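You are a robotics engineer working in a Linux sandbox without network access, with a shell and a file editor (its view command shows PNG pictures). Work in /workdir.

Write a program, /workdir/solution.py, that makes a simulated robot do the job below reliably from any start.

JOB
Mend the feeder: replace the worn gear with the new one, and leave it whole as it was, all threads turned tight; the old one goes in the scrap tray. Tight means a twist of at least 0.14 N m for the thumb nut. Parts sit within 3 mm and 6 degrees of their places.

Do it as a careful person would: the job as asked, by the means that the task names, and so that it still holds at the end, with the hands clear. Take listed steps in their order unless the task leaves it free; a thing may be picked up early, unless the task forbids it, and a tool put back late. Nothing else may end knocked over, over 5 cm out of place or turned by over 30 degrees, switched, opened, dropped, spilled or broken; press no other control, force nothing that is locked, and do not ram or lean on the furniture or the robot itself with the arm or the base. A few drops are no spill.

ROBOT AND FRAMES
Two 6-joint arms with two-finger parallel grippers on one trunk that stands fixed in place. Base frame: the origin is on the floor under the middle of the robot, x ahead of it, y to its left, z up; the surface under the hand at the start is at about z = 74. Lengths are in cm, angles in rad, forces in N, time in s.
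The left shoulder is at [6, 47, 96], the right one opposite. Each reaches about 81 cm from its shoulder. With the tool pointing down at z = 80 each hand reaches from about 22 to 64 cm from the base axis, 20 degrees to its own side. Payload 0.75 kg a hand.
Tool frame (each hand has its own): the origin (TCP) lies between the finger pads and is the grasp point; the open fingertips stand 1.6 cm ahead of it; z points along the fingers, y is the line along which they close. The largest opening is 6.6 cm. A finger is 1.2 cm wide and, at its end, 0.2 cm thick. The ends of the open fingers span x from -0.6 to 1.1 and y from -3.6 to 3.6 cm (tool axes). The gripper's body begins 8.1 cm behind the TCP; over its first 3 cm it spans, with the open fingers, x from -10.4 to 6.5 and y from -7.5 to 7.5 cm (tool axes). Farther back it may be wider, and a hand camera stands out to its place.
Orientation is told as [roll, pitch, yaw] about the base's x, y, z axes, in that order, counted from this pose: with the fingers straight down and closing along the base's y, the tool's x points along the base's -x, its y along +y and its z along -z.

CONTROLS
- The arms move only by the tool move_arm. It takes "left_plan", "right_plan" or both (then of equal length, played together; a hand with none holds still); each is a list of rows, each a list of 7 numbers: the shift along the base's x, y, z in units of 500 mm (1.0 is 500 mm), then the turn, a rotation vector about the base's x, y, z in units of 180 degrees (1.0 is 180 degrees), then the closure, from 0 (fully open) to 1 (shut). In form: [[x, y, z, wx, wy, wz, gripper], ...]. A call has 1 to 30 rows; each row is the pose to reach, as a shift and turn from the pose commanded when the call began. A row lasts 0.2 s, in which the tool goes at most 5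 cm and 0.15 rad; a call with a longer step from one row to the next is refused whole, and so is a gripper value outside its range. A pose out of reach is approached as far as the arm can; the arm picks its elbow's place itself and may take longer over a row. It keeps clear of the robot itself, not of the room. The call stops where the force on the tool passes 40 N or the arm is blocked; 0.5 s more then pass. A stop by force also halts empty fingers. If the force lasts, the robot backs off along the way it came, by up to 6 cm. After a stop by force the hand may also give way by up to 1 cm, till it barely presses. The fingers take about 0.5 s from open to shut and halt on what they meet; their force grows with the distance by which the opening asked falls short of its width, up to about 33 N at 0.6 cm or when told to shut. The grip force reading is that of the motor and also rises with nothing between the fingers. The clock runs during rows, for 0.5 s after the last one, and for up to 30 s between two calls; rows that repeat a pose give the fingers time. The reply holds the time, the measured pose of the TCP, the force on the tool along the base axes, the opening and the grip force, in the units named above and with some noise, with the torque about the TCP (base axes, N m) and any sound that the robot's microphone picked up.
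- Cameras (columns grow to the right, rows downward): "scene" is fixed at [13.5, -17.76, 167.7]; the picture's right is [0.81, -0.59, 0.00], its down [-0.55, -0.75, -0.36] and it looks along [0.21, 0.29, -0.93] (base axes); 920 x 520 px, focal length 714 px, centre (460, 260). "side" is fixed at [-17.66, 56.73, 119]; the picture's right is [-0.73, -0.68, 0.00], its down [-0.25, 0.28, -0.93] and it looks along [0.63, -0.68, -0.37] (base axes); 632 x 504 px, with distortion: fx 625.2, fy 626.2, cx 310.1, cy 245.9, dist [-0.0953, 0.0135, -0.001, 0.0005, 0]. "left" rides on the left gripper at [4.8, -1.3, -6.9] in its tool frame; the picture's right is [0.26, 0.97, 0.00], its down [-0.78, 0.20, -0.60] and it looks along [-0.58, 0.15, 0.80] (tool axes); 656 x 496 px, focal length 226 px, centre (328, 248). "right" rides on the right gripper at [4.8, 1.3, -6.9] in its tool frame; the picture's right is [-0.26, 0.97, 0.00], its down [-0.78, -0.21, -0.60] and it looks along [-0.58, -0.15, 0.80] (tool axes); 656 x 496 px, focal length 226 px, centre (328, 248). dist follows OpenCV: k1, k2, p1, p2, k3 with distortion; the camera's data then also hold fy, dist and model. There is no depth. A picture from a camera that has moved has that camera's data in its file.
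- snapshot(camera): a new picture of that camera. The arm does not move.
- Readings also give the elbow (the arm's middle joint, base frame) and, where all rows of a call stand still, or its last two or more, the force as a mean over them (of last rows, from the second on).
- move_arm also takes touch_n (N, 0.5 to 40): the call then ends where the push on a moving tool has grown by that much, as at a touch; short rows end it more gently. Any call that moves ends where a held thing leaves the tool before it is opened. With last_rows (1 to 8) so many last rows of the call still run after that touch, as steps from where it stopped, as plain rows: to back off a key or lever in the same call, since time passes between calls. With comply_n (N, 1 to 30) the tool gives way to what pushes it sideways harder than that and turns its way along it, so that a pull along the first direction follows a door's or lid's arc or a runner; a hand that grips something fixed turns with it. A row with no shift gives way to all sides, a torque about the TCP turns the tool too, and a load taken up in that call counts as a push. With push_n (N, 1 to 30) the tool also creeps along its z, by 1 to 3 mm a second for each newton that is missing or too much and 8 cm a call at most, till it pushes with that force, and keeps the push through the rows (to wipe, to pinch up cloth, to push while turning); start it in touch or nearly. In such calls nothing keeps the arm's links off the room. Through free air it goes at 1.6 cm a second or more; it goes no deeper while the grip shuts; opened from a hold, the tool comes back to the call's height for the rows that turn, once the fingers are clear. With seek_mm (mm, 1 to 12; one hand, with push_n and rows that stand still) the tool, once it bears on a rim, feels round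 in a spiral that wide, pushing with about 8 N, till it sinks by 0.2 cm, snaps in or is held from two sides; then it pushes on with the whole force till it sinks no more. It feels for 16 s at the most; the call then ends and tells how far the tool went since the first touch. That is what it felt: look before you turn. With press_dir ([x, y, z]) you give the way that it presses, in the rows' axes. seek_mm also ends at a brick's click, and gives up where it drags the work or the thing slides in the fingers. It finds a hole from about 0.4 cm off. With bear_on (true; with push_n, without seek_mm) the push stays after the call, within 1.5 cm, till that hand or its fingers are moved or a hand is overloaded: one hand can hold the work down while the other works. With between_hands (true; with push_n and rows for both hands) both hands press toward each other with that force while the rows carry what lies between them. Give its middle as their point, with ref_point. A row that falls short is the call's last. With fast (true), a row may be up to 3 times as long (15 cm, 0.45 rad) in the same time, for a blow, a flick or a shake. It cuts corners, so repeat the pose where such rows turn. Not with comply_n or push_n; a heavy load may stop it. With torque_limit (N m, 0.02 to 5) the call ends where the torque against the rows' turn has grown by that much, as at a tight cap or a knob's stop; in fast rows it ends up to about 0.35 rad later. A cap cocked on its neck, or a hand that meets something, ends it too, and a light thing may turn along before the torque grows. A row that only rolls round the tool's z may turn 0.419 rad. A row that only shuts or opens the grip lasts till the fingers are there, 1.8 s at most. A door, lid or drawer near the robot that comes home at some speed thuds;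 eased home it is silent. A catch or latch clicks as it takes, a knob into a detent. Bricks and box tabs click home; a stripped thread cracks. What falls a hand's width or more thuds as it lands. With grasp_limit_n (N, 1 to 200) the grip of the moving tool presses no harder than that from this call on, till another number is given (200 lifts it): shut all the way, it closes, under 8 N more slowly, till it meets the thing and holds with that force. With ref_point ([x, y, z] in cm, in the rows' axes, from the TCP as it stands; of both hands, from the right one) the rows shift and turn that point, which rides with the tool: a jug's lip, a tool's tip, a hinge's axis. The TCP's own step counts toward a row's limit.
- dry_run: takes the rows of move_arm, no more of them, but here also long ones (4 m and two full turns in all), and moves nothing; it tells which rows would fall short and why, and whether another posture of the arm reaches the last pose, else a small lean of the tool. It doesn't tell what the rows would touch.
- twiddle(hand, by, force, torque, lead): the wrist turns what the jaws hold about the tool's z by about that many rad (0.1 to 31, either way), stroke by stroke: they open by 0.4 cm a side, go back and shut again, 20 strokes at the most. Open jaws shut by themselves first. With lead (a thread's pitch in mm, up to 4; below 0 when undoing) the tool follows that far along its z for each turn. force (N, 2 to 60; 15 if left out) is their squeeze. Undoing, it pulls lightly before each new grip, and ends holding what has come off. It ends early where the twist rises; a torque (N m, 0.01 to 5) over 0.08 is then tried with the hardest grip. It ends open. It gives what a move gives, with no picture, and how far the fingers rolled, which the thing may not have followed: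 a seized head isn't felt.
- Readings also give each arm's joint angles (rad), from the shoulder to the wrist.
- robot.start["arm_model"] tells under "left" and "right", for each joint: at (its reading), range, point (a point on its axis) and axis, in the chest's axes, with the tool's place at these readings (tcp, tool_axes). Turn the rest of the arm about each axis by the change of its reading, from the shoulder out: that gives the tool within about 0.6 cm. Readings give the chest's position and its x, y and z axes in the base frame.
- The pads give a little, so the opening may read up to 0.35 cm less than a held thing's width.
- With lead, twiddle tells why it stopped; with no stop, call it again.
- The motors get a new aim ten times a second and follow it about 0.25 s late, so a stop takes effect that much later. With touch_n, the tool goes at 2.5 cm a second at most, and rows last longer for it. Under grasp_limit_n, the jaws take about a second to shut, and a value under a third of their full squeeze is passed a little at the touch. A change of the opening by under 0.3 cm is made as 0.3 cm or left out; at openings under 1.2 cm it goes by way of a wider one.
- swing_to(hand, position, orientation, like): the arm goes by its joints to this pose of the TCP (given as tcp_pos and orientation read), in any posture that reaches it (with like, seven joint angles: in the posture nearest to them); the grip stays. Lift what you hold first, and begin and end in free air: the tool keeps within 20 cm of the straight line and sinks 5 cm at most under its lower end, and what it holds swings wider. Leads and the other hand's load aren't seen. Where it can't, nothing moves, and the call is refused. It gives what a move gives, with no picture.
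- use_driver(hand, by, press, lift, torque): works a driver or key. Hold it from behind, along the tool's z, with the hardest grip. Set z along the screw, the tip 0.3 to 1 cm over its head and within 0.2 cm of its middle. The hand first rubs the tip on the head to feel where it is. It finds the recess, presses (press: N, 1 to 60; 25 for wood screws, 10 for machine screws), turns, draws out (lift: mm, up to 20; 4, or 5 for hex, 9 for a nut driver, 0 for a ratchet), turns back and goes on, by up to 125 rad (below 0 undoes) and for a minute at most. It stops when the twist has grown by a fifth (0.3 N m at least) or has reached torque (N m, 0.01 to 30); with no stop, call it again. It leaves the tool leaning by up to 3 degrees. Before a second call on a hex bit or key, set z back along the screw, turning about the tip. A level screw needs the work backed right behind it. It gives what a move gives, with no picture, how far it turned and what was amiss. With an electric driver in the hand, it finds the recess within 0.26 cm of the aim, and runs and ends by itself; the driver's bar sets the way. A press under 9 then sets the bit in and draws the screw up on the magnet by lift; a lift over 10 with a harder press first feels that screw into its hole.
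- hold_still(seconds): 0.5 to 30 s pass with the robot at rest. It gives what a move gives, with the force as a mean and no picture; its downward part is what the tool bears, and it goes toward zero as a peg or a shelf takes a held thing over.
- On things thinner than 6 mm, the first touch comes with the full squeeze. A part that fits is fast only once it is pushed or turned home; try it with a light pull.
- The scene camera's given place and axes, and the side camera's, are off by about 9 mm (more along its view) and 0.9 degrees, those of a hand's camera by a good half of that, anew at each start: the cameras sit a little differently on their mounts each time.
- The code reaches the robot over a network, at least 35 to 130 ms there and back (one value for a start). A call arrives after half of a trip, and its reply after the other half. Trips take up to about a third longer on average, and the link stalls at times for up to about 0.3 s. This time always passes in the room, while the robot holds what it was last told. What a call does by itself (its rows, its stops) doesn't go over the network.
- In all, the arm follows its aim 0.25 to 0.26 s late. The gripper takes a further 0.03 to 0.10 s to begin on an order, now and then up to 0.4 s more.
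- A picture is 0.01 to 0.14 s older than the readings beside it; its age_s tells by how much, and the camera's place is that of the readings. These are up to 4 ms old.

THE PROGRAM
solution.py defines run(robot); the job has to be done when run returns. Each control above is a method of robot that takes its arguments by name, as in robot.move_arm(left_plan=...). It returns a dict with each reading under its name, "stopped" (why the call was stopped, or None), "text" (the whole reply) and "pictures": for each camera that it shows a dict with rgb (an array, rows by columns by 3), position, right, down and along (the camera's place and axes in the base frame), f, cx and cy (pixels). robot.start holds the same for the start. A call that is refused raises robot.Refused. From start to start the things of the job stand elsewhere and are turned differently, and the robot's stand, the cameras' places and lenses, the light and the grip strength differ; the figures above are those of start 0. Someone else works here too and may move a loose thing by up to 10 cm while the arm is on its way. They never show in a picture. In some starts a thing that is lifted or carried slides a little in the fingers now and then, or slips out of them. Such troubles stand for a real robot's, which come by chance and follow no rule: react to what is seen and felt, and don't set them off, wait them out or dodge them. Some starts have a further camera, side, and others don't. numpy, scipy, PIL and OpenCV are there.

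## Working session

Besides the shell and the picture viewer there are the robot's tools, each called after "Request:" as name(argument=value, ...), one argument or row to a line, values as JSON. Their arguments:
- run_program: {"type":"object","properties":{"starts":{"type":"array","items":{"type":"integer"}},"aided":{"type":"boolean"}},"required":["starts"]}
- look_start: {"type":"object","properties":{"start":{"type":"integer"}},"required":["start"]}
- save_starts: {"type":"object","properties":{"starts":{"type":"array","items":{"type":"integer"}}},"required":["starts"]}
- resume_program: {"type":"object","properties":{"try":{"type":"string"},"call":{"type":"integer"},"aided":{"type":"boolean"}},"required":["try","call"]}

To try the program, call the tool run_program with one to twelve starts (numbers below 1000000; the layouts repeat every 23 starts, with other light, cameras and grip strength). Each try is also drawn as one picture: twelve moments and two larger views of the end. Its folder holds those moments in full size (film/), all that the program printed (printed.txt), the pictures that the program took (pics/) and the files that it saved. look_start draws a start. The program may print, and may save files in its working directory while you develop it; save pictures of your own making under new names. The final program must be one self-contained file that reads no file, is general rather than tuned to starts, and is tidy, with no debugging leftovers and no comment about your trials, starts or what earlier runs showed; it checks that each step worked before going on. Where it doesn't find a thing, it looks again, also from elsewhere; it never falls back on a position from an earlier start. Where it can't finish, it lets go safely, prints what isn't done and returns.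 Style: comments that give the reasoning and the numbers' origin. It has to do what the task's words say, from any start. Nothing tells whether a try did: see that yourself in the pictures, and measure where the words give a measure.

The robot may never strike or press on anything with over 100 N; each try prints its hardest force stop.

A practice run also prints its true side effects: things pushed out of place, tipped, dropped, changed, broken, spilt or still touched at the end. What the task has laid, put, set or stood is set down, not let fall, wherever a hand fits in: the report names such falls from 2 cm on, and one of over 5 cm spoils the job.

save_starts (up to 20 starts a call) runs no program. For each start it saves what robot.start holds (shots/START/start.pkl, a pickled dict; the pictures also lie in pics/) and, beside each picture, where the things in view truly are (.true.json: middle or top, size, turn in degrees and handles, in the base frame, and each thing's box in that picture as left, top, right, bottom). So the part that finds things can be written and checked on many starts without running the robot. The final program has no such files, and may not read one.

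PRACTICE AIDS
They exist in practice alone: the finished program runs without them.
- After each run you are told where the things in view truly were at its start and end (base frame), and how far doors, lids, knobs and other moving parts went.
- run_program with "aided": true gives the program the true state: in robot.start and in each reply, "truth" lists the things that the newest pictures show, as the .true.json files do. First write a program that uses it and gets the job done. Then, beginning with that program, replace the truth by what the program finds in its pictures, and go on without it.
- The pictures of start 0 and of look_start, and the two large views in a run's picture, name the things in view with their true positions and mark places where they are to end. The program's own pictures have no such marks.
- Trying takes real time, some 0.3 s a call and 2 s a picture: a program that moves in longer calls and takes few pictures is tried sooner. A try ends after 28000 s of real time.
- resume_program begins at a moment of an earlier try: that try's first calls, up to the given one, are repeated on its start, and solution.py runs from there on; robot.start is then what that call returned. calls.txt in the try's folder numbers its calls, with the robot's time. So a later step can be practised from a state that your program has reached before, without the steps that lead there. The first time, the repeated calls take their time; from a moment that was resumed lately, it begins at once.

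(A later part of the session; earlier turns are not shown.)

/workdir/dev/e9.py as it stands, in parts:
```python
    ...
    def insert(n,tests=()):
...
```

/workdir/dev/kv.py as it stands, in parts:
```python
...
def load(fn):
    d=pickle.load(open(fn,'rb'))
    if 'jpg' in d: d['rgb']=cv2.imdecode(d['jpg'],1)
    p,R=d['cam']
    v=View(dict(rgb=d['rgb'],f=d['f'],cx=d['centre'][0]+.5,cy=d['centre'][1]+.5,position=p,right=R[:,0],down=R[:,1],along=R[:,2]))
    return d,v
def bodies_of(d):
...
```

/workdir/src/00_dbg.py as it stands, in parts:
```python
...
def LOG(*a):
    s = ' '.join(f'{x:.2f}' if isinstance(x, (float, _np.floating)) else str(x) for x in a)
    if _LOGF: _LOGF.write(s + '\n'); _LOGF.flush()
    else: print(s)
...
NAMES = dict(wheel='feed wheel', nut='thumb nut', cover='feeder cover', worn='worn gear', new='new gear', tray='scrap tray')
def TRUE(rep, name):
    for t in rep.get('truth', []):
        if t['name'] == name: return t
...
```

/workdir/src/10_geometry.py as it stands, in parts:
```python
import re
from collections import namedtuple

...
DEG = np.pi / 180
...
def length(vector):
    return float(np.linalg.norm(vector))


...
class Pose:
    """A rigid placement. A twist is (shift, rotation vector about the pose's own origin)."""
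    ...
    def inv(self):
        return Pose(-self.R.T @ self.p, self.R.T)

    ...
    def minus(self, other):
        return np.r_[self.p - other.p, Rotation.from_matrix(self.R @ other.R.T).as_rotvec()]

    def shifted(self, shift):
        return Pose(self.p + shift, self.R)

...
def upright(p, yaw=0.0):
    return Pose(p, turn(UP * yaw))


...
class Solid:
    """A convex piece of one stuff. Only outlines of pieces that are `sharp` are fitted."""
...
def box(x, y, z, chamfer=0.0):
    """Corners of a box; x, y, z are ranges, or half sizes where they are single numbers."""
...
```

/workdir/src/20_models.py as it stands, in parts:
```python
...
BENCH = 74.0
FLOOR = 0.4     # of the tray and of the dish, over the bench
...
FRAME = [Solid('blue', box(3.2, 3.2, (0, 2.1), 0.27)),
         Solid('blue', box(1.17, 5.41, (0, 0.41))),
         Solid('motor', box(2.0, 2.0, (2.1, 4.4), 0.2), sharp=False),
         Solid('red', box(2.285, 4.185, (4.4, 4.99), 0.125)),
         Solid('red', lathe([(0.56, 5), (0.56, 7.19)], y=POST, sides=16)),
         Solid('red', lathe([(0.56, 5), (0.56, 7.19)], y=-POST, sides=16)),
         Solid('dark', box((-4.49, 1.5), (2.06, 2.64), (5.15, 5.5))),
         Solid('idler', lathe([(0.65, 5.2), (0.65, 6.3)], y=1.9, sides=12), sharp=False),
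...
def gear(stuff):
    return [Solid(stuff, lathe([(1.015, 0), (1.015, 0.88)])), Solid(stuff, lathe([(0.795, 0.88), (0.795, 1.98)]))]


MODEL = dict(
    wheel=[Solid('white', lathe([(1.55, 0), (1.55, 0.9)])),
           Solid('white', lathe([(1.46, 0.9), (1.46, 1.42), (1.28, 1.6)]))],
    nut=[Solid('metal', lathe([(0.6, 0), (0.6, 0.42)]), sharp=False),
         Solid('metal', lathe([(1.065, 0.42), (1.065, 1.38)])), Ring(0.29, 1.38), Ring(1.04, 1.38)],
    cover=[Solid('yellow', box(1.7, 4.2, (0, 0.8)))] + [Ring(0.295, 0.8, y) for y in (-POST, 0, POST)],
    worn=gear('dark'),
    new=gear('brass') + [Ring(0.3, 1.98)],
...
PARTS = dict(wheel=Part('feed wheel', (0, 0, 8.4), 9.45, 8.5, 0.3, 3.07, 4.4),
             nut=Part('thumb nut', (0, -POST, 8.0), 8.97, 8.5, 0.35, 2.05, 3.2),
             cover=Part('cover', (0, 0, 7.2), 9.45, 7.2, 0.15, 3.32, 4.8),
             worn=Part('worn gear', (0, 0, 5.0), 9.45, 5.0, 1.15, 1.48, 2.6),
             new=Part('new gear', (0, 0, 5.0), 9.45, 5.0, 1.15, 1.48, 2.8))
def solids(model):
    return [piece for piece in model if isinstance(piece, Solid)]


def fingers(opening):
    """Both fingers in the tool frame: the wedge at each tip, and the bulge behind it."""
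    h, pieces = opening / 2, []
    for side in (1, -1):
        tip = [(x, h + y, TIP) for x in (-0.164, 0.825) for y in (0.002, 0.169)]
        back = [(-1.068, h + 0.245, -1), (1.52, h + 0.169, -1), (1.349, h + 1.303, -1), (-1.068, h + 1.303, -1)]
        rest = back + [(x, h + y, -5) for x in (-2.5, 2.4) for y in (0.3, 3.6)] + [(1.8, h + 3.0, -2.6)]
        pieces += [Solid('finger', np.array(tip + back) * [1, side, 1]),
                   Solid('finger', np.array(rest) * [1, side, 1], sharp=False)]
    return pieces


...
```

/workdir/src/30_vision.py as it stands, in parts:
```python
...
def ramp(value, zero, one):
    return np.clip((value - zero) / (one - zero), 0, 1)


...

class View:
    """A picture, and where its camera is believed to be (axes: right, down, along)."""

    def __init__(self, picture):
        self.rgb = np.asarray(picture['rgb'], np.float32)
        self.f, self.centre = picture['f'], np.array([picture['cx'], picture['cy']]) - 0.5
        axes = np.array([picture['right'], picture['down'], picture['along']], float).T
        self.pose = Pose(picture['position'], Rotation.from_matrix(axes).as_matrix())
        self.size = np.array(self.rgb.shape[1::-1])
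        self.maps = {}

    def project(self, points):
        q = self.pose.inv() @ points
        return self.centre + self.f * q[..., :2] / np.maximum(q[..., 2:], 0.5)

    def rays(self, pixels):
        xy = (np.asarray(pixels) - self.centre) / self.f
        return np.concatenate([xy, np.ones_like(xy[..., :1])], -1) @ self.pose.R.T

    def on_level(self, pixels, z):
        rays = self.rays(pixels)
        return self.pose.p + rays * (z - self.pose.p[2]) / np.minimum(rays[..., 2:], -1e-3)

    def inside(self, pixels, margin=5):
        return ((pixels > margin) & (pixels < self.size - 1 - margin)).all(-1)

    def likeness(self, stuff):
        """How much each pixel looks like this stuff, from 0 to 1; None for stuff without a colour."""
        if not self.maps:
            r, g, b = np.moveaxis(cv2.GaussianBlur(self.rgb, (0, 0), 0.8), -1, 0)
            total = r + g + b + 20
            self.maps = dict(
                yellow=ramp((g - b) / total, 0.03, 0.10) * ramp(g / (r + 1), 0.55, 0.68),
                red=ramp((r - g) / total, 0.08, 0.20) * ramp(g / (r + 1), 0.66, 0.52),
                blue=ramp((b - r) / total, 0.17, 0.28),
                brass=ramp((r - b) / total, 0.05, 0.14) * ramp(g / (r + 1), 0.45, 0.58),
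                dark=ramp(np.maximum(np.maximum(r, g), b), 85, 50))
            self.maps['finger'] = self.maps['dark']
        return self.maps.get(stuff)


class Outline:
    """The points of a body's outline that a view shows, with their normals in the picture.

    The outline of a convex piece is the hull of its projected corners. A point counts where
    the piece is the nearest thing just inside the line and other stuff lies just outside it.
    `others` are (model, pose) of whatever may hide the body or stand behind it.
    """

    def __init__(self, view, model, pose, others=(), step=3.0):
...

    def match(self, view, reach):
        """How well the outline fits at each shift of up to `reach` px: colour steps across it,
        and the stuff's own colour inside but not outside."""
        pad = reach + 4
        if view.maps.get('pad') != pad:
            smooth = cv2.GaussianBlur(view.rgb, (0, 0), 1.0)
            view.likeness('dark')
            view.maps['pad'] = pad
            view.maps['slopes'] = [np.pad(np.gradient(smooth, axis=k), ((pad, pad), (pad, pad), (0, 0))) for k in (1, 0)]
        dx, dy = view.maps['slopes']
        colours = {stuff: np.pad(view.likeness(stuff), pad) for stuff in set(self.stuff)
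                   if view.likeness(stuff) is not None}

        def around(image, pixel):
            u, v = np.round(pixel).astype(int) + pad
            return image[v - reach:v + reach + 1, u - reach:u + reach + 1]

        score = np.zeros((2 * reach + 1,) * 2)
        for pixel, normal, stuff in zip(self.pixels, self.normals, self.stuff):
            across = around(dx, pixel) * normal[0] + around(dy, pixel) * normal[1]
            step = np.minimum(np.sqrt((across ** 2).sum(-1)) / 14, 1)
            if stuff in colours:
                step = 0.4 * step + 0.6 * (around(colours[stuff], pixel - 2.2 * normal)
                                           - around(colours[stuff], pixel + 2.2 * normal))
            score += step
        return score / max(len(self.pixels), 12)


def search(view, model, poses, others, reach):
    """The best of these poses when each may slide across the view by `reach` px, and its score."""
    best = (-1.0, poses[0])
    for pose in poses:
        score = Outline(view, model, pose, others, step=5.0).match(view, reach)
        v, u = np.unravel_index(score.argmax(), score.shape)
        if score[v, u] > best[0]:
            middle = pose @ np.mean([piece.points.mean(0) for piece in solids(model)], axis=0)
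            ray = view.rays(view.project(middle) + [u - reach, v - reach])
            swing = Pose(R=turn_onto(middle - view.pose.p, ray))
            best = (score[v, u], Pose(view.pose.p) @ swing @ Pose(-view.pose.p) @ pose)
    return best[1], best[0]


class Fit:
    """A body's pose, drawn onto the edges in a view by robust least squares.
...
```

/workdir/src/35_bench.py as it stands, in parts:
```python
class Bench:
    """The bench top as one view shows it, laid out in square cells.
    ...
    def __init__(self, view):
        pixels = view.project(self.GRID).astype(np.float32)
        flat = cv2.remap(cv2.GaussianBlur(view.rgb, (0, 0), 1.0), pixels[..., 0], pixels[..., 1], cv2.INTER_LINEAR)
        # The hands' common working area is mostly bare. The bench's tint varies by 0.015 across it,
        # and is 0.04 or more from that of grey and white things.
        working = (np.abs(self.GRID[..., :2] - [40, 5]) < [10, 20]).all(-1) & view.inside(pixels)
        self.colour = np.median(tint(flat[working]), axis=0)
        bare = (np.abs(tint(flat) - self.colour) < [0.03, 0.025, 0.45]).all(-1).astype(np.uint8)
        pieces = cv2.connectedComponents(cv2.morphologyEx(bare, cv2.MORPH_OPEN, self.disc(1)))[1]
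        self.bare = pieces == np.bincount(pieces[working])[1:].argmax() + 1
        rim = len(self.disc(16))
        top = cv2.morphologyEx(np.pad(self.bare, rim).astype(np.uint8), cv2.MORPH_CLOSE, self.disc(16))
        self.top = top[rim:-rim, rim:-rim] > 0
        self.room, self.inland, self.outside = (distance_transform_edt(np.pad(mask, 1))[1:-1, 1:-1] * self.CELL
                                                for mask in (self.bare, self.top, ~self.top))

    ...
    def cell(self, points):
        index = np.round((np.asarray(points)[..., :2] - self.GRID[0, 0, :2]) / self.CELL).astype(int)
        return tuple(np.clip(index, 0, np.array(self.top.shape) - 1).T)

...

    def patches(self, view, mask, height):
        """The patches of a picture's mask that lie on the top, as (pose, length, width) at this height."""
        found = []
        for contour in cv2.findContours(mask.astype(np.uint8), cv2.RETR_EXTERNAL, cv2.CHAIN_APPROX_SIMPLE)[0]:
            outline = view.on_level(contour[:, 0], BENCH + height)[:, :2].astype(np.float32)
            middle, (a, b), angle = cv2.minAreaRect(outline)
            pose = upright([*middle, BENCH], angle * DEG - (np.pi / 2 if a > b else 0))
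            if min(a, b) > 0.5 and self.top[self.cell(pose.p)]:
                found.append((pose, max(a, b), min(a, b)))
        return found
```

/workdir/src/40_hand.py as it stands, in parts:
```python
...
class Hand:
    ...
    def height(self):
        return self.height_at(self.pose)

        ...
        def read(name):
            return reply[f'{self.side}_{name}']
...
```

```bash
cd /workdir && grep -v "^   step" runs/014_start7/log.txt | grep -v "^fixed\|^PIC\|candidate\|^undone\|^shut" | cut -c1-150 | sed -n '28,100p'; ls runs/014_start7 | tr '\n' ' '
```

```text
      TRUE cover [-17.5  -9.2   0. ] est-true [ 0.07  0.08 -0.04] yaw -89.00 tilt 0 est tilt 0.20
MOVE worn tray #247
stance worn yaw -90.48 lean 0.02 room 2.03 cost 0.00
held worn 1.00 34 [-0.09 -0.02  0.03 -0.05 -0.37 -0.06] | 0.88 29 [-0.3  -0.03  0.31 -0.08 -1.19  0.  ]
      TRUE worn [ -4.6  -14.4    5.71] est-true [-0.02 -0.01  0.01] yaw -91.00 tilt 1 est tilt 0.64
spot tray 0.99 0.99 186 [ -4.41 -14.54  -0.08] moved [ 0.22 -0.05 -0.08]
stance worn yaw -90.48 lean 0.39 room 2.01 cost 0.02
open #289 p [ -4.27 -14.7    1.57] off  lean [-0.5 -0.9] B -2.4 F [2 2] tw 0.00 w 2.58 q2 1.71 lead [  0 -23  -9   3   4  -2]
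spot worn 0.74 0.97 39 [ -4.41 -14.62   0.29] moved [-0.01 -0.12 -0.03]
      TRUE worn [ -4.4  -14.5    0.41] est-true [-0.01 -0.11 -0.12] yaw -91.00 tilt 0 est tilt 0.28
MOVE new feeder #294
fingers left 0.90 1.00 93 [-0.66  0.18 -0.09 -0.   -0.   -0.  ]
fingers left 0.92 1.00 82 [-0.01  0.01  0.02 -0.    0.   -0.  ]
stance new yaw -90.36 lean 0.00 room 3.46 cost 0.00
spot new 1.00 0.98 51 [-9.42 15.1   0.44] moved [-0.3  -0.01  0.04]
      TRUE new [-9.3  15.    0.41] est-true [-0.12  0.1   0.03] yaw -57.00 tilt 0 est tilt 0.08
spot new 1.00 0.85 53 [-9.42 15.12  0.47] moved [-0.    0.03  0.03]
      TRUE new [-9.3  15.    0.41] est-true [-0.12  0.12  0.06] yaw -57.00 tilt 0 est tilt 0.06
lay new [-16.34   6.89   0.  ] -0.36 room 5.76
held new 0.82 40 [ 0.06  0.03 -0.08 -0.25 -1.1  -0.03] | 0.82 40 [ 0.06  0.03 -0.08 -0.25 -1.11 -0.03]
      TRUE new [-16.1    6.6    2.81] est-true [-0.12  0.15  0.06] yaw -57.00 tilt 0 est tilt 1.59
open #335 p [-16.3    6.43   1.15] off  lean [0.1 0.8] B -1.5 F [0 0] tw -0.02 w 2.89 q2 1.29 lead [  0 -23 -10   3  -2  -1]
spot new 0.97 0.91 51 [-16.26   6.78   0.02] moved [0.02 0.02 0.02]
      TRUE new [-16.1    6.6    0.01] est-true [-0.16  0.18  0.01] yaw -57.00 tilt 0 est tilt 0.08
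MOVE new feeder #341
stance new yaw -90.36 lean 0.00 room 1.99 cost 0.00
spot new 0.99 0.92 45 [-16.14   6.69   0.02] moved [ 0.12 -0.09  0.  ]
      TRUE new [-16.1    6.6    0.01] est-true [-0.04  0.09  0.01] yaw -57.00 tilt 0 est tilt 0.19
spot new 0.99 0.97 56 [-16.11   6.7   -0.02] moved [ 0.03  0.01 -0.04]
      TRUE new [-16.1    6.6    0.01] est-true [-0.01  0.11 -0.03] yaw -57.00 tilt 0 est tilt 0.38
held new 0.83 39 [-0.08  0.    0.08  0.48 -1.04 -0.01] | 0.87 41 [-0.08  0.01  0.07  0.31 -1.01  0.01]
      TRUE new [ 0.2  -0.2  11.91] est-true [-0.04 -0.06 -0.09] yaw -60.00 tilt 0 est tilt 1.00
held new 0.85 39 [ 0.01  0.02 -0.04  0.03 -0.28  0.02] | 0.89 40 [ 0.01  0.01 -0.04 -0.02 -0.31  0.02]
      TRUE new [-0.1   0.1  10.31] est-true [ 0.06 -0.08 -0.03] yaw -59.00 tilt 1 est tilt 1.37
held new 0.96 22 [-0.02 -0.02  0.01 -0.08 -0.42 -0.04] | 0.90 27 [ 0.   -0.01 -0.02 -0.34 -0.48  0.01]
      TRUE new [0.   0.   5.01] est-true [-0.02 -0.02 -0.06] yaw -60.00 tilt 1 est tilt 1.18
put_on new felt 4.96 seen 4.95
open #397 p [ 0.07 -0.27  5.95] off  lean [ 0.5 -2. ] B 0.1 F [-4 -4] tw -0.04 w 2.85 q2 0.85 lead [  1 -23  -9   0  -1   1]
sits new ['0.87 34 0.00', '0.74 29 -0.02', '0.84 32 0.01'] [-0.01 -0.01  0.  ]
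      TRUE new [0.   0.   5.01] est-true [-0.01 -0.01 -0.01] yaw -60.00 tilt 0 est tilt 0.14
MOVE cover feeder #403
stance cover yaw -89.83 lean 0.00 room 2.53 cost 0.01
spot cover 0.99 1.00 173 [-17.49  -9.09  -0.09] moved [-0.06  0.02 -0.05]
      TRUE cover [-17.5  -9.2   0. ] est-true [ 0.02  0.1  -0.09] yaw -89.00 tilt 0 est tilt 0.26
spot cover 0.96 1.00 205 [-17.46  -9.14  -0.11] moved [ 0.03 -0.05 -0.02]
      TRUE cover [-17.5  -9.2   0. ] est-true [ 0.04  0.06 -0.11] yaw -89.00 tilt 0 est tilt 0.27
held cover 0.98 204 [-0.    0.01 -0.01 -0.26  0.42 -0.1 ] | 0.98 204 [-0.    0.01 -0.01 -0.26  0.42 -0.1 ]
      TRUE cover [-0.2  0.2 12. ] est-true [ 0.01 -0.02 -0.07] yaw -90.00 tilt 0 est tilt 0.76
held cover 0.98 183 [-0.   -0.   -0.   -0.03 -0.    0.03] | 0.98 183 [-0.   -0.   -0.   -0.03 -0.    0.03]
      TRUE cover [ 0.   0.  10.4] est-true [-0.02  0.01  0.07] yaw -90.00 tilt 0 est tilt 0.84
held cover 0.97 192 [-0.   -0.    0.01  0.04 -0.35  0.01] | 0.97 192 [-0.   -0.    0.01  0.04 -0.35  0.01]
      TRUE cover [0.  0.1 7.2] est-true [-0.01 -0.05  0.06] yaw -90.00 tilt 0 est tilt 0.69
put_on cover felt 7.24 seen 7.26
open #450 p [ 0.01 -0.24  7.31] off  lean [-0.  -0.8] B -0.9 F [0 0] tw -0.04 w 4.83 q2 0.82 lead [  1 -23  -9  -2  -3   1]
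sits cover ['0.99 180 0.03', '0.99 181 0.03', '0.99 180 0.03'] [0.   0.03 0.03]
      TRUE cover [0.  0.  7.2] est-true [0.   0.03 0.03] yaw -90.00 tilt 0 est tilt 0.77
MOVE nut feeder #456
stance nut yaw -90.36 lean 0.00 room 2.82 cost 0.00
spot nut 0.46 0.29 19 [-11.19  -0.49  -0.04] moved [ 1.3  -3.37  0.02]
      TRUE nut [-6.    1.9   0.01] est-true [-5.19 -2.39 -0.05] yaw 73.00 tilt 0 est tilt 0.03
MISHAP the nut is not where it was #460
sits nut ['0.10 10 0.01', '0.19 20 0.98', '0.13 10 -0.59'] [-0.03 -0.    0.98]
      TRUE nut [-6.    1.9   0.01] est-true [ 5.94 -5.2   8.97] yaw 73.00 tilt 0 est tilt 0.29
MOVE nut feeder #469
seek nut [ 3.01 -3.65  0.  ] -54.10
      TRUE nut [-6.    1.9   0.01] est-true [ 9.01 -5.55 -0.01] yaw 73.00 tilt 0 est tilt 0.00
stance nut yaw 134.64 lean 0.00 room 0.29 cost 9.61
spot nut 0.50 0.00 10 [ 1.72 -1.61  0.03] moved [-1.28  2.03  0.03]
      TRUE nut [-6.    1.9   0.01] est-true [ 7.72 -3.51  0.02] yaw 73.00 tilt 0 est tilt 0.03
MISHAP the nut is not where it was #477
sits nut ['0.12 12 0.15', '0.09 9 0.58', '0.15 11 -0.80'] [ 0.01  0.02 -0.8 ]
      TRUE nut [-6.    1.9   0.01] est-true [ 5.99 -5.17  7.19] yaw 73.00 tilt 0 est tilt 0.29
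MOVE nut feeder #487
calls.txt film film.png k001_scene.pkl k002_calib.pkl k003_calib.pkl k004_wheel_a.pkl k005_wheel_b.pkl k006_wheel_lay.pkl k007_wheel_left.pkl k008_nut_a.pkl k009_nut_b.pkl k010_nut_lay.pkl k011_nut_left.pkl k012_cover_a.pkl k013_cover_b.pkl k014_cover_lay.pkl k015_cover_left.pkl k016_worn_a.pkl k017_worn_b.pkl k018_tray.pkl k019_worn_left.pkl k020_calib.pkl k021_calib.pkl k022_new_a.pkl k023_new_b.pkl k024_new_lay.pkl k025_new_left.pkl k026_new_a.pkl k027_new_b.pkl k028_new_i.pkl k029_new_j.pkl k030_new_down.pkl k031_new_on.pkl k032_cover_a.pkl k033_cover_b.pkl k034_cover_i.pkl k035_cover_j.pkl k036_cover_down.pkl k037_cover_on.pkl k038_nut_a.pkl k039_nut_lost.pkl k040_scene.pkl k041_nut_a.pkl k042_nut_lost.pkl k043_scene.pkl k044_nut_a.pkl k045_nut_lost.pkl k046_scene.pkl k047_nut_a.pkl k048_nut_lost.pkl k049_scene.pkl k050_nut_a.pkl k051_nut_lost.pkl k052_scene.pkl k053_scene.pkl k054_nut_a.pkl k055_nut_lost.pkl k056_scene.pkl k057_nut_a.pkl k058_nut_lost.pkl log.txt pics printed.txt solution.py 
```

```bash
cd /workdir && OV=1 python3 dev/kv.py v/a.png 3 0.9 - runs/014_start6/k019* runs/014_start6/k023* runs/014_start6/k025* runs/014_start7/k0*nut_left* $(ls runs/014_start7/k0*nut_a* | sed -n 2p)  $(ls runs/014_start7/k0*scene* | sed -n 2p)
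```

```text
(no output)
```

View /workdir/v/a.png

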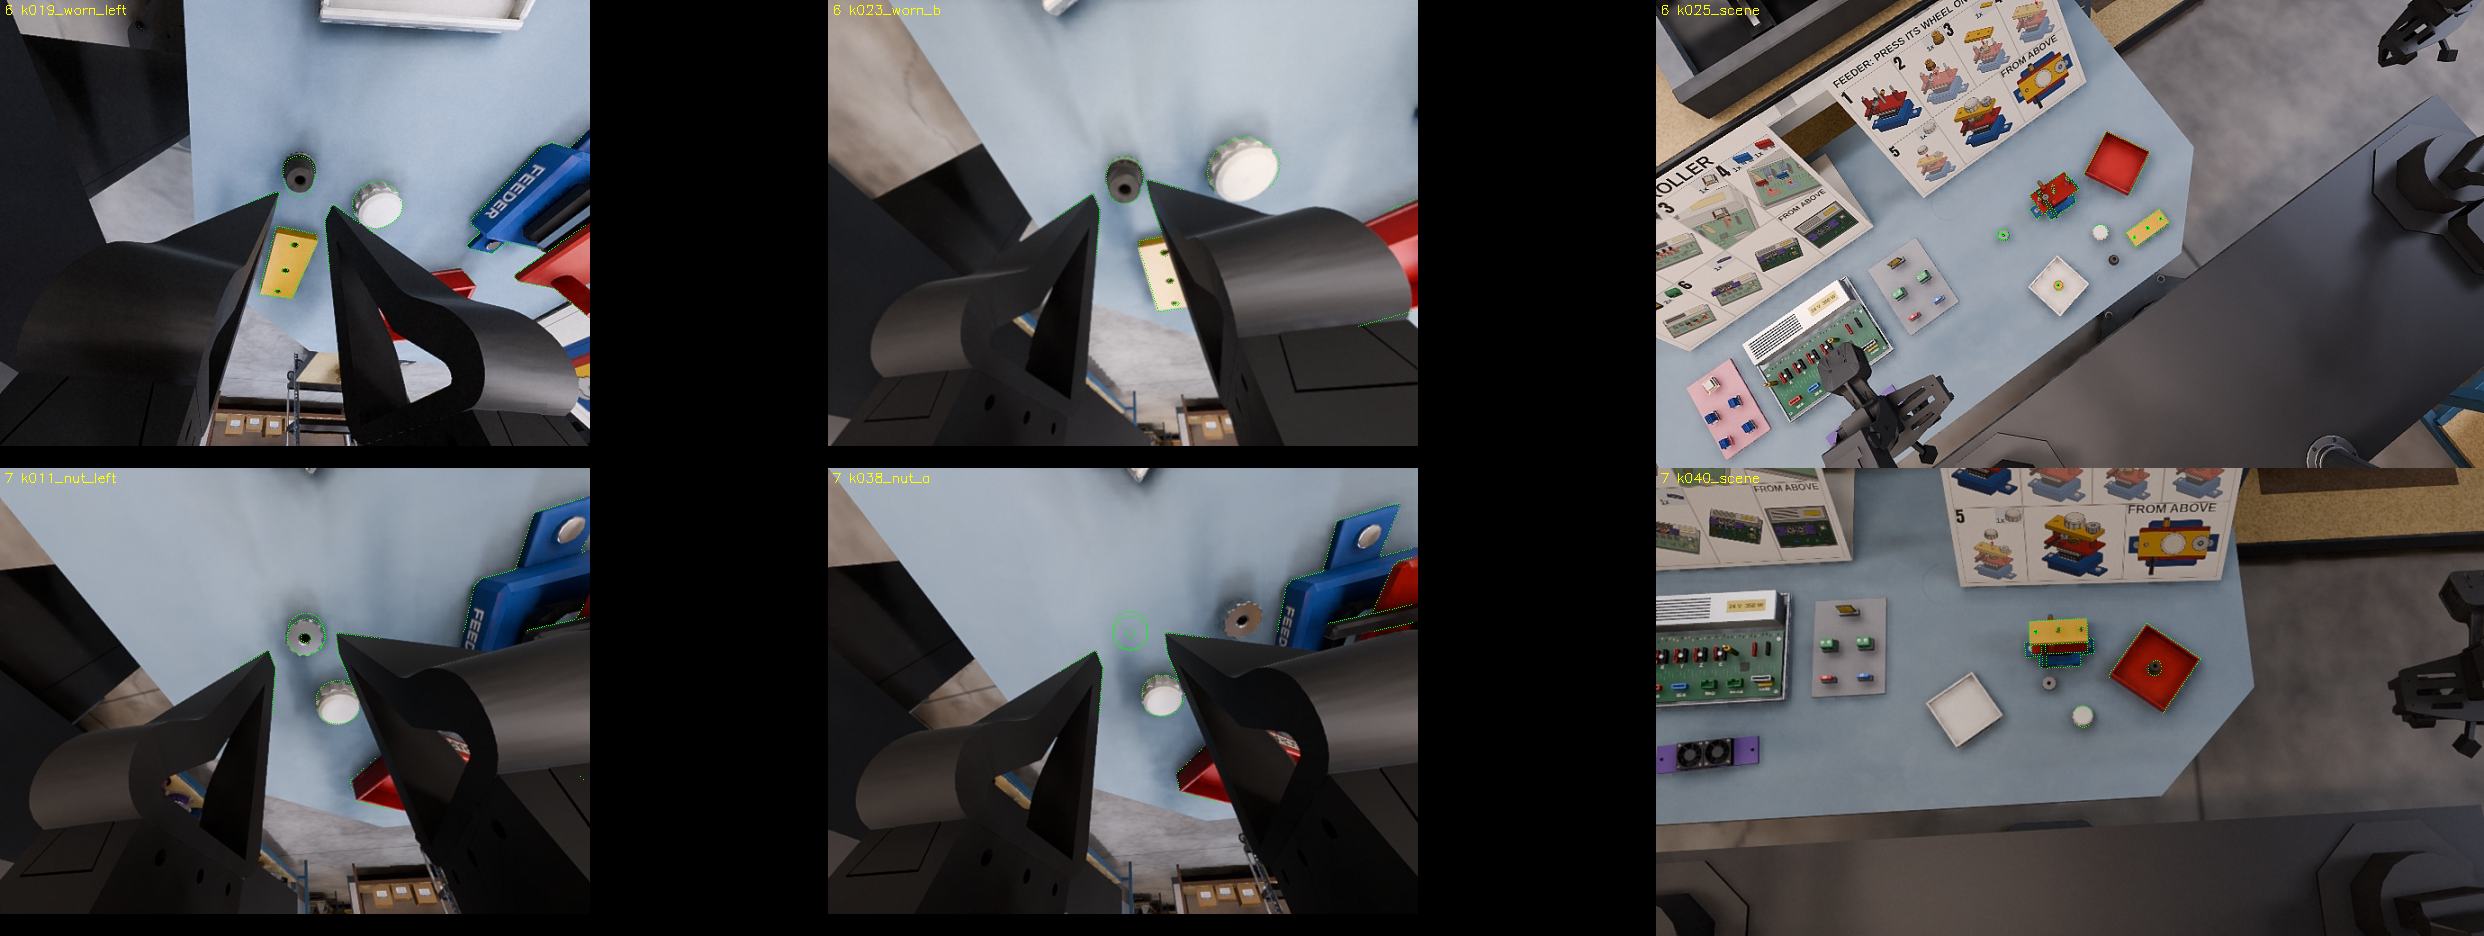

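```bash
cd /workdir && python3 - <<'E'
p='src/30_vision.py'; s=open(p).read()
a=s.index("class View:"); b=s.index("class Outline:")
s=s[:a]+'''class View:
    """A picture, and where its camera is believed to be (axes: right, down, along).

    `slopes` are its colour gradients; `colours` tell from 0 to 1 how much a pixel looks like each
    stuff that has a colour of its own. Grey and white things are known by their edges alone.
    """

    def __init__(self, picture):
        self.rgb = np.asarray(picture['rgb'], np.float32)
        self.f, self.centre = picture['f'], np.array([picture['cx'], picture['cy']]) - 0.5
        axes = np.array([picture['right'], picture['down'], picture['along']], float).T
        self.pose = Pose(picture['position'], Rotation.from_matrix(axes).as_matrix())
        self.size = np.array(self.rgb.shape[1::-1])
        self.smooth = cv2.GaussianBlur(self.rgb, (0, 0), 1.0)
        self.slopes = [cv2.Sobel(self.smooth, -1, *way, ksize=1, scale=0.5) for way in ((1, 0), (0, 1))]
        r, g, b = np.moveaxis(self.smooth, -1, 0)
        total = r + g + b + 20
        self.colours = dict(
            yellow=ramp((g - b) / total, 0.03, 0.10) * ramp(g / (r + 1), 0.55, 0.68),
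            red=ramp((r - g) / total, 0.08, 0.20) * ramp(g / (r + 1), 0.66, 0.52),
            blue=ramp((b - r) / total, 0.17, 0.28),
            brass=ramp((r - b) / total, 0.05, 0.14) * ramp(g / (r + 1), 0.45, 0.58),
            finger=ramp(self.smooth.max(-1), 85, 50))

    def project(self, points):
        q = self.pose.inv() @ points
        return self.centre + self.f * q[..., :2] / np.maximum(q[..., 2:], 0.5)

    def rays(self, pixels):
        xy = (np.asarray(pixels) - self.centre) / self.f
        return np.concatenate([xy, np.ones_like(xy[..., :1])], -1) @ self.pose.R.T

    def onto_level(self, point, z):
        """Where the line of sight through a point has this height."""
        ray = point - self.pose.p
        return self.pose.p + ray * (z - self.pose.p[2]) / min(ray[2], -1e-3)

    def inside(self, pixels, margin=5):
        return ((pixels > margin) & (pixels < self.size - 1 - margin)).all(-1)

    def covered(self, bodies):
        """The pixels that these bodies take up, and two more all round."""
        mask = np.zeros(self.rgb.shape[:2], np.uint8)
        for model, pose in bodies:
            for piece in solids(model):
                if piece.points[:, 2].max() > FLOOR or piece.stuff == 'finger':
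                    cv2.fillConvexPoly(mask, cv2.convexHull(self.project(pose @ piece.points).round().astype(np.int32)), 1)
        return cv2.dilate(mask, np.ones((5, 5))) > 0

    def without(self, bodies):
        """The same view, with the edges and colours of these bodies wiped out."""
        view, keep = copy.copy(self), ~self.covered(bodies)
        view.slopes = [slope * keep[..., None] for slope in self.slopes]
        view.colours = {stuff: colour * keep for stuff, colour in self.colours.items()}
        return view


'''+s[b:]
a=s.index("    def match(self"); b=s.index("def search(")
s=s[:a]+'''    def match(self, view, reach, outward=0.0):
        """How well the outline fits at each shift of up to `reach` px: colour steps across it,
        and the stuff's own colour inside but not outside. Edges of 14 levels a pixel count in full."""
        def around(image, pixel):
            return cv2.getRectSubPix(image, (2 * reach + 1,) * 2, tuple(pixel))

        score = np.zeros((2 * reach + 1,) * 2)
        for pixel, normal, stuff in zip(self.pixels + outward * self.normals, self.normals, self.stuff):
            across = cv2.addWeighted(around(view.slopes[0], pixel), normal[0], around(view.slopes[1], pixel), normal[1], 0)
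            step = np.minimum(np.sqrt(np.einsum('ijk,ijk->ij', across, across)) / 14, 1)
            if stuff in view.colours:
                colour = view.colours[stuff]
                step = 0.4 * step + 0.6 * (around(colour, pixel - 2.2 * normal) - around(colour, pixel + 2.2 * normal))
            score += step
        return score / max(len(self.pixels), 8)


'''+s[b:]
s=s.replace('''            middle = pose @ np.mean([piece.points.mean(0) for piece in solids(model)], axis=0)
''','''            middle = pose @ middle_of(model)
''')
s+='''

def scan(view, bench, model, rests, others, floor=0.0):
    """Every place on the bench where a body may be lying in one of these poses, as (merit, pose).

    The bench is gone over in tiles small enough for the outline to stay alike. The merit is the
    outline's match, less half the match 5 px farther out, which is high only amid clutter.
    """
    wiped, middle, found = view.without(others), middle_of(model), []
    step = max(int((view.pose.p[2] - BENCH) / 8 / Bench.CELL), 1)
    for tile in Bench.GRID[::step, ::step][bench.outside[::step, ::step] < 0.7 * step * Bench.CELL]:
        if not view.inside(view.project(tile)):
            continue
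        reach = int(0.6 * step * Bench.CELL * view.f / length(tile - view.pose.p)) + 2
        pose, score = search(wiped, model, [Pose(tile) @ rest for rest in rests], (), reach)
        rest = min(rests, key=lambda rest: length(pose.minus(rest)[3:]))
        pose = rest.shifted(view.onto_level(pose @ middle, BENCH + floor + (rest @ middle)[2]) - rest @ middle)
        if score > 0.4 and bench.top[bench.cell(pose.p)]:
            pose = Fit(view, model, pose, pose, [1, 1, 0.02, 0.005, 0.005, 0.2], others).pose
            outline = Outline(view, model, pose, others)
            merit = outline.match(wiped, 1).max() - 0.5 * max(outline.match(wiped, 0, outward=5).max(), 0)
            found.append((merit, pose))
    return found
'''
open(p,'w').write(s)
p='src/35_bench.py'; s=open(p).read()
s=s[:s.index("\n    def patches")]
s=s.replace("cv2.remap(cv2.GaussianBlur(view.rgb, (0, 0), 1.0), ","cv2.remap(view.smooth, ")
open(p,'w').write(s)
p='src/20_models.py'; s=open(p).read()
s=s.replace("worn=gear('dark'),","worn=gear('iron'),").replace("Solid('dark', box((-4.49","Solid('lever', box((-4.49")
s=s.replace('''def fingers(opening):''','''def middle_of(model):
    return np.mean([piece.points.mean(0) for piece in solids(model)], axis=0)


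def fingers(opening):''')
open(p,'w').write(s)
p='src/10_geometry.py'; s=open(p).read()
s=s.replace("import re\n","import copy\nimport re\n")
open(p,'w').write(s)
E
cat > dev/s4.py <<'E'
import sys,pickle,time,glob
sys.path.insert(0,'/workdir/dev')
from kv import *
def T(t,n): return TRUE(dict(truth=t),n)
def feeder_model(mounted):
    return FRAME+[Solid(s.stuff,s.points+PARTS[n].seat,s.sharp and n in('cover','wheel')) for n in mounted for s in solids(MODEL[n])]
def show(tag,found,true,t0):
    found.sort(key=lambda e:-e[0])
    good=[m for m,p in found if length((p.p-true)[:2])<1.2]; bad=[(m,p) for m,p in found if length((p.p-true)[:2])>=1.2]
    LOG(tag,'good',good and f'{good[0]:.2f}','bad',[f'{m:.2f}@{length((p.p-true)[:2]):.0f}' for m,p in bad[:3]],f'{time.time()-t0:.1f}s')
def yaws(span,step=10): return [upright([0,0,0],a*DEG) for a in range(0,span,step)]
if __name__=='__main__':
  for i in (0,1,3,6,11):
    p,t=pickle.load(open(f'/workdir/runs/013_start{i}/scene.pkl','rb')); t0=time.time()
    v=View(p); B=Bench(v); M=feeder_model(['worn','cover','nut','wheel'])
    Ft=np.array(T(t,'feed wheel')['centre'])
    f=scan(v,B,M,yaws(360,15),()); F=max(f,key=lambda e:e[0])[1]; show(f'{i} feeder',f,F.p,t0); off=F.p-Ft; LOG(off[:2],F.yaw/DEG)
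    t0=time.time(); f=scan(v,B,MODEL['tray'],yaws(90),[(M,F)]); show('  tray',f,off+T(t,'scrap tray').get('top',T(t,'scrap tray').get('centre')),t0)
    t0=time.time(); f=scan(v,B,MODEL['new'],yaws(1),[(M,F)]); show('  new',f,off+T(t,'new gear')['centre'],t0)
  for fn in ['014_start6/k025_scene.pkl','014_start7/k040_scene.pkl','014_start7/k038_nut_a.pkl']:
    d,v=load('/workdir/runs/'+fn); F=Pose(*d['F']); t=d['truth']
    if 'scene' in fn: B=Bench(v)
    F0=np.array([46,10,74] if 'start6' in fn else [46,-5,74])
    for n in ('wheel','nut','cover','worn'):
        if n in d['on']: continue
        dd=dict(d,loose={k:x for k,x in d['loose'].items() if k!=n}); t0=time.time()
        f=scan(v,B,MODEL[n],yaws(180 if n=='cover' else 1),bodies_of(dd)); show(fn+' '+n,f,T(t,NAMES[n])['centre']-F0+F.p,t0)
E
python3 dev/s4.py
```

```text
0 feeder good 0.83 bad [] 17.7s
[ 0.58 -0.97] -0.36
  tray good 0.94 bad ['0.39@2'] 2.8s
  new good 0.80 bad ['0.54@33', '0.52@29', '0.50@30'] 0.4s
1 feeder good 0.79 bad [] 16.3s
[0.4  0.05] 0.43
  tray good 0.90 bad [] 2.7s
  new good 0.83 bad ['0.50@23', '0.49@20', '0.49@20'] 0.3s
3 feeder good 0.78 bad [] 10.9s
[0.96 2.77] -0.35
  tray good 0.93 bad [] 1.8s
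  new good 0.77 bad ['0.48@28', '0.48@5', '0.39@37'] 0.2s
6 feeder good 0.77 bad [] 12.6s
[ 1.26 -1.78] -0.19
  tray good 0.92 bad ['0.37@17', '0.32@17'] 2.2s
  new good 0.63 bad ['0.83@14', '0.73@11', '0.59@16'] 0.4s
11 feeder good 0.71 bad [] 9.8s
[0.29 1.54] -0.78
  tray good 0.89 bad [] 1.8s
  new good 0.69 bad ['0.67@26', '0.66@26', '0.57@19'] 0.3s
014_start6/k025_scene.pkl wheel good 0.76 bad ['0.71@41', '0.64@33', '0.64@33'] 0.2s
014_start6/k025_scene.pkl nut good 0.69 bad ['0.77@23', '0.77@23', '0.65@23'] 0.4s
014_start6/k025_scene.pkl cover good 0.87 bad ['0.47@3', '0.38@2', '0.34@58'] 5.0s
014_start6/k025_scene.pkl worn good 0.66 bad ['0.75@53', '0.67@50', '0.66@37'] 0.1s
014_start7/k040_scene.pkl wheel good 0.86 bad ['0.68@41', '0.64@35', '0.59@41'] 0.3s
014_start7/k040_scene.pkl nut good 0.69 bad ['0.62@35', '0.59@29', '0.59@29'] 0.4s
014_start7/k040_scene.pkl worn good 0.93 bad ['0.80@16', '0.78@16', '0.68@45'] 0.3s
014_start7/k038_nut_a.pkl wheel good 0.76 bad [] 0.9s
014_start7/k038_nut_a.pkl nut good 0.58 bad ['0.32@18', '0.31@26', '0.31@27'] 1.2s
014_start7/k038_nut_a.pkl worn good [] bad ['0.60@16', '0.46@17', '0.46@17'] 0.9s
```

```bash
cd /workdir && cat > dev/s5.py <<'E'
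from s4 import *
ims=[]
def crops(v,f,model,others):
    f.sort(key=lambda e:-e[0]); row=[]
    for m,p in f[:6]:
        u=v.project(p@middle_of(model)); im=cv2.resize(cv2.getRectSubPix(v.rgb,(50,50),tuple(u)),None,fx=4,fy=4,interpolation=cv2.INTER_CUBIC).clip(0,255).astype('u1')
        for q in Outline(v,model,p,others).pixels: cv2.circle(im,tuple(((q-u+25)*4).astype(int).tolist()),1,(0,255,0),-1)
        cv2.putText(im,f'{m:.2f}',(4,14),0,0.5,(255,0,255),1); row.append(im)
    while len(row)<6: row.append(row[0]*0)
    ims.append(np.hstack(row))
for i,off in ((6,[1.26,-1.78]),(11,[.29,1.54])):
    p,t=pickle.load(open(f'/workdir/runs/013_start{i}/scene.pkl','rb'))
    v=View(p); B=Bench(v); M=feeder_model(['worn','cover','nut','wheel']); F=upright([*(np.array(T(t,'feed wheel')['centre'][:2])+off),74])
    crops(v,scan(v,B,MODEL['new'],yaws(1),[(M,F)]),MODEL['new'],[(M,F)])
for fn,n in [('014_start6/k025_scene.pkl','nut'),('014_start6/k025_scene.pkl','worn'),('014_start7/k040_scene.pkl','nut')]:
    d,v=load('/workdir/runs/'+fn); B=Bench(v); o=bodies_of(dict(d,loose={k:x for k,x in d['loose'].items() if k!=n}))
    crops(v,scan(v,B,MODEL[n],yaws(1),o),MODEL[n],o)
cv2.imwrite('/workdir/v/a.png',np.vstack(ims)[...,::-1])
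E
cd dev && python3 s5.py
```

```text
(no output)
```

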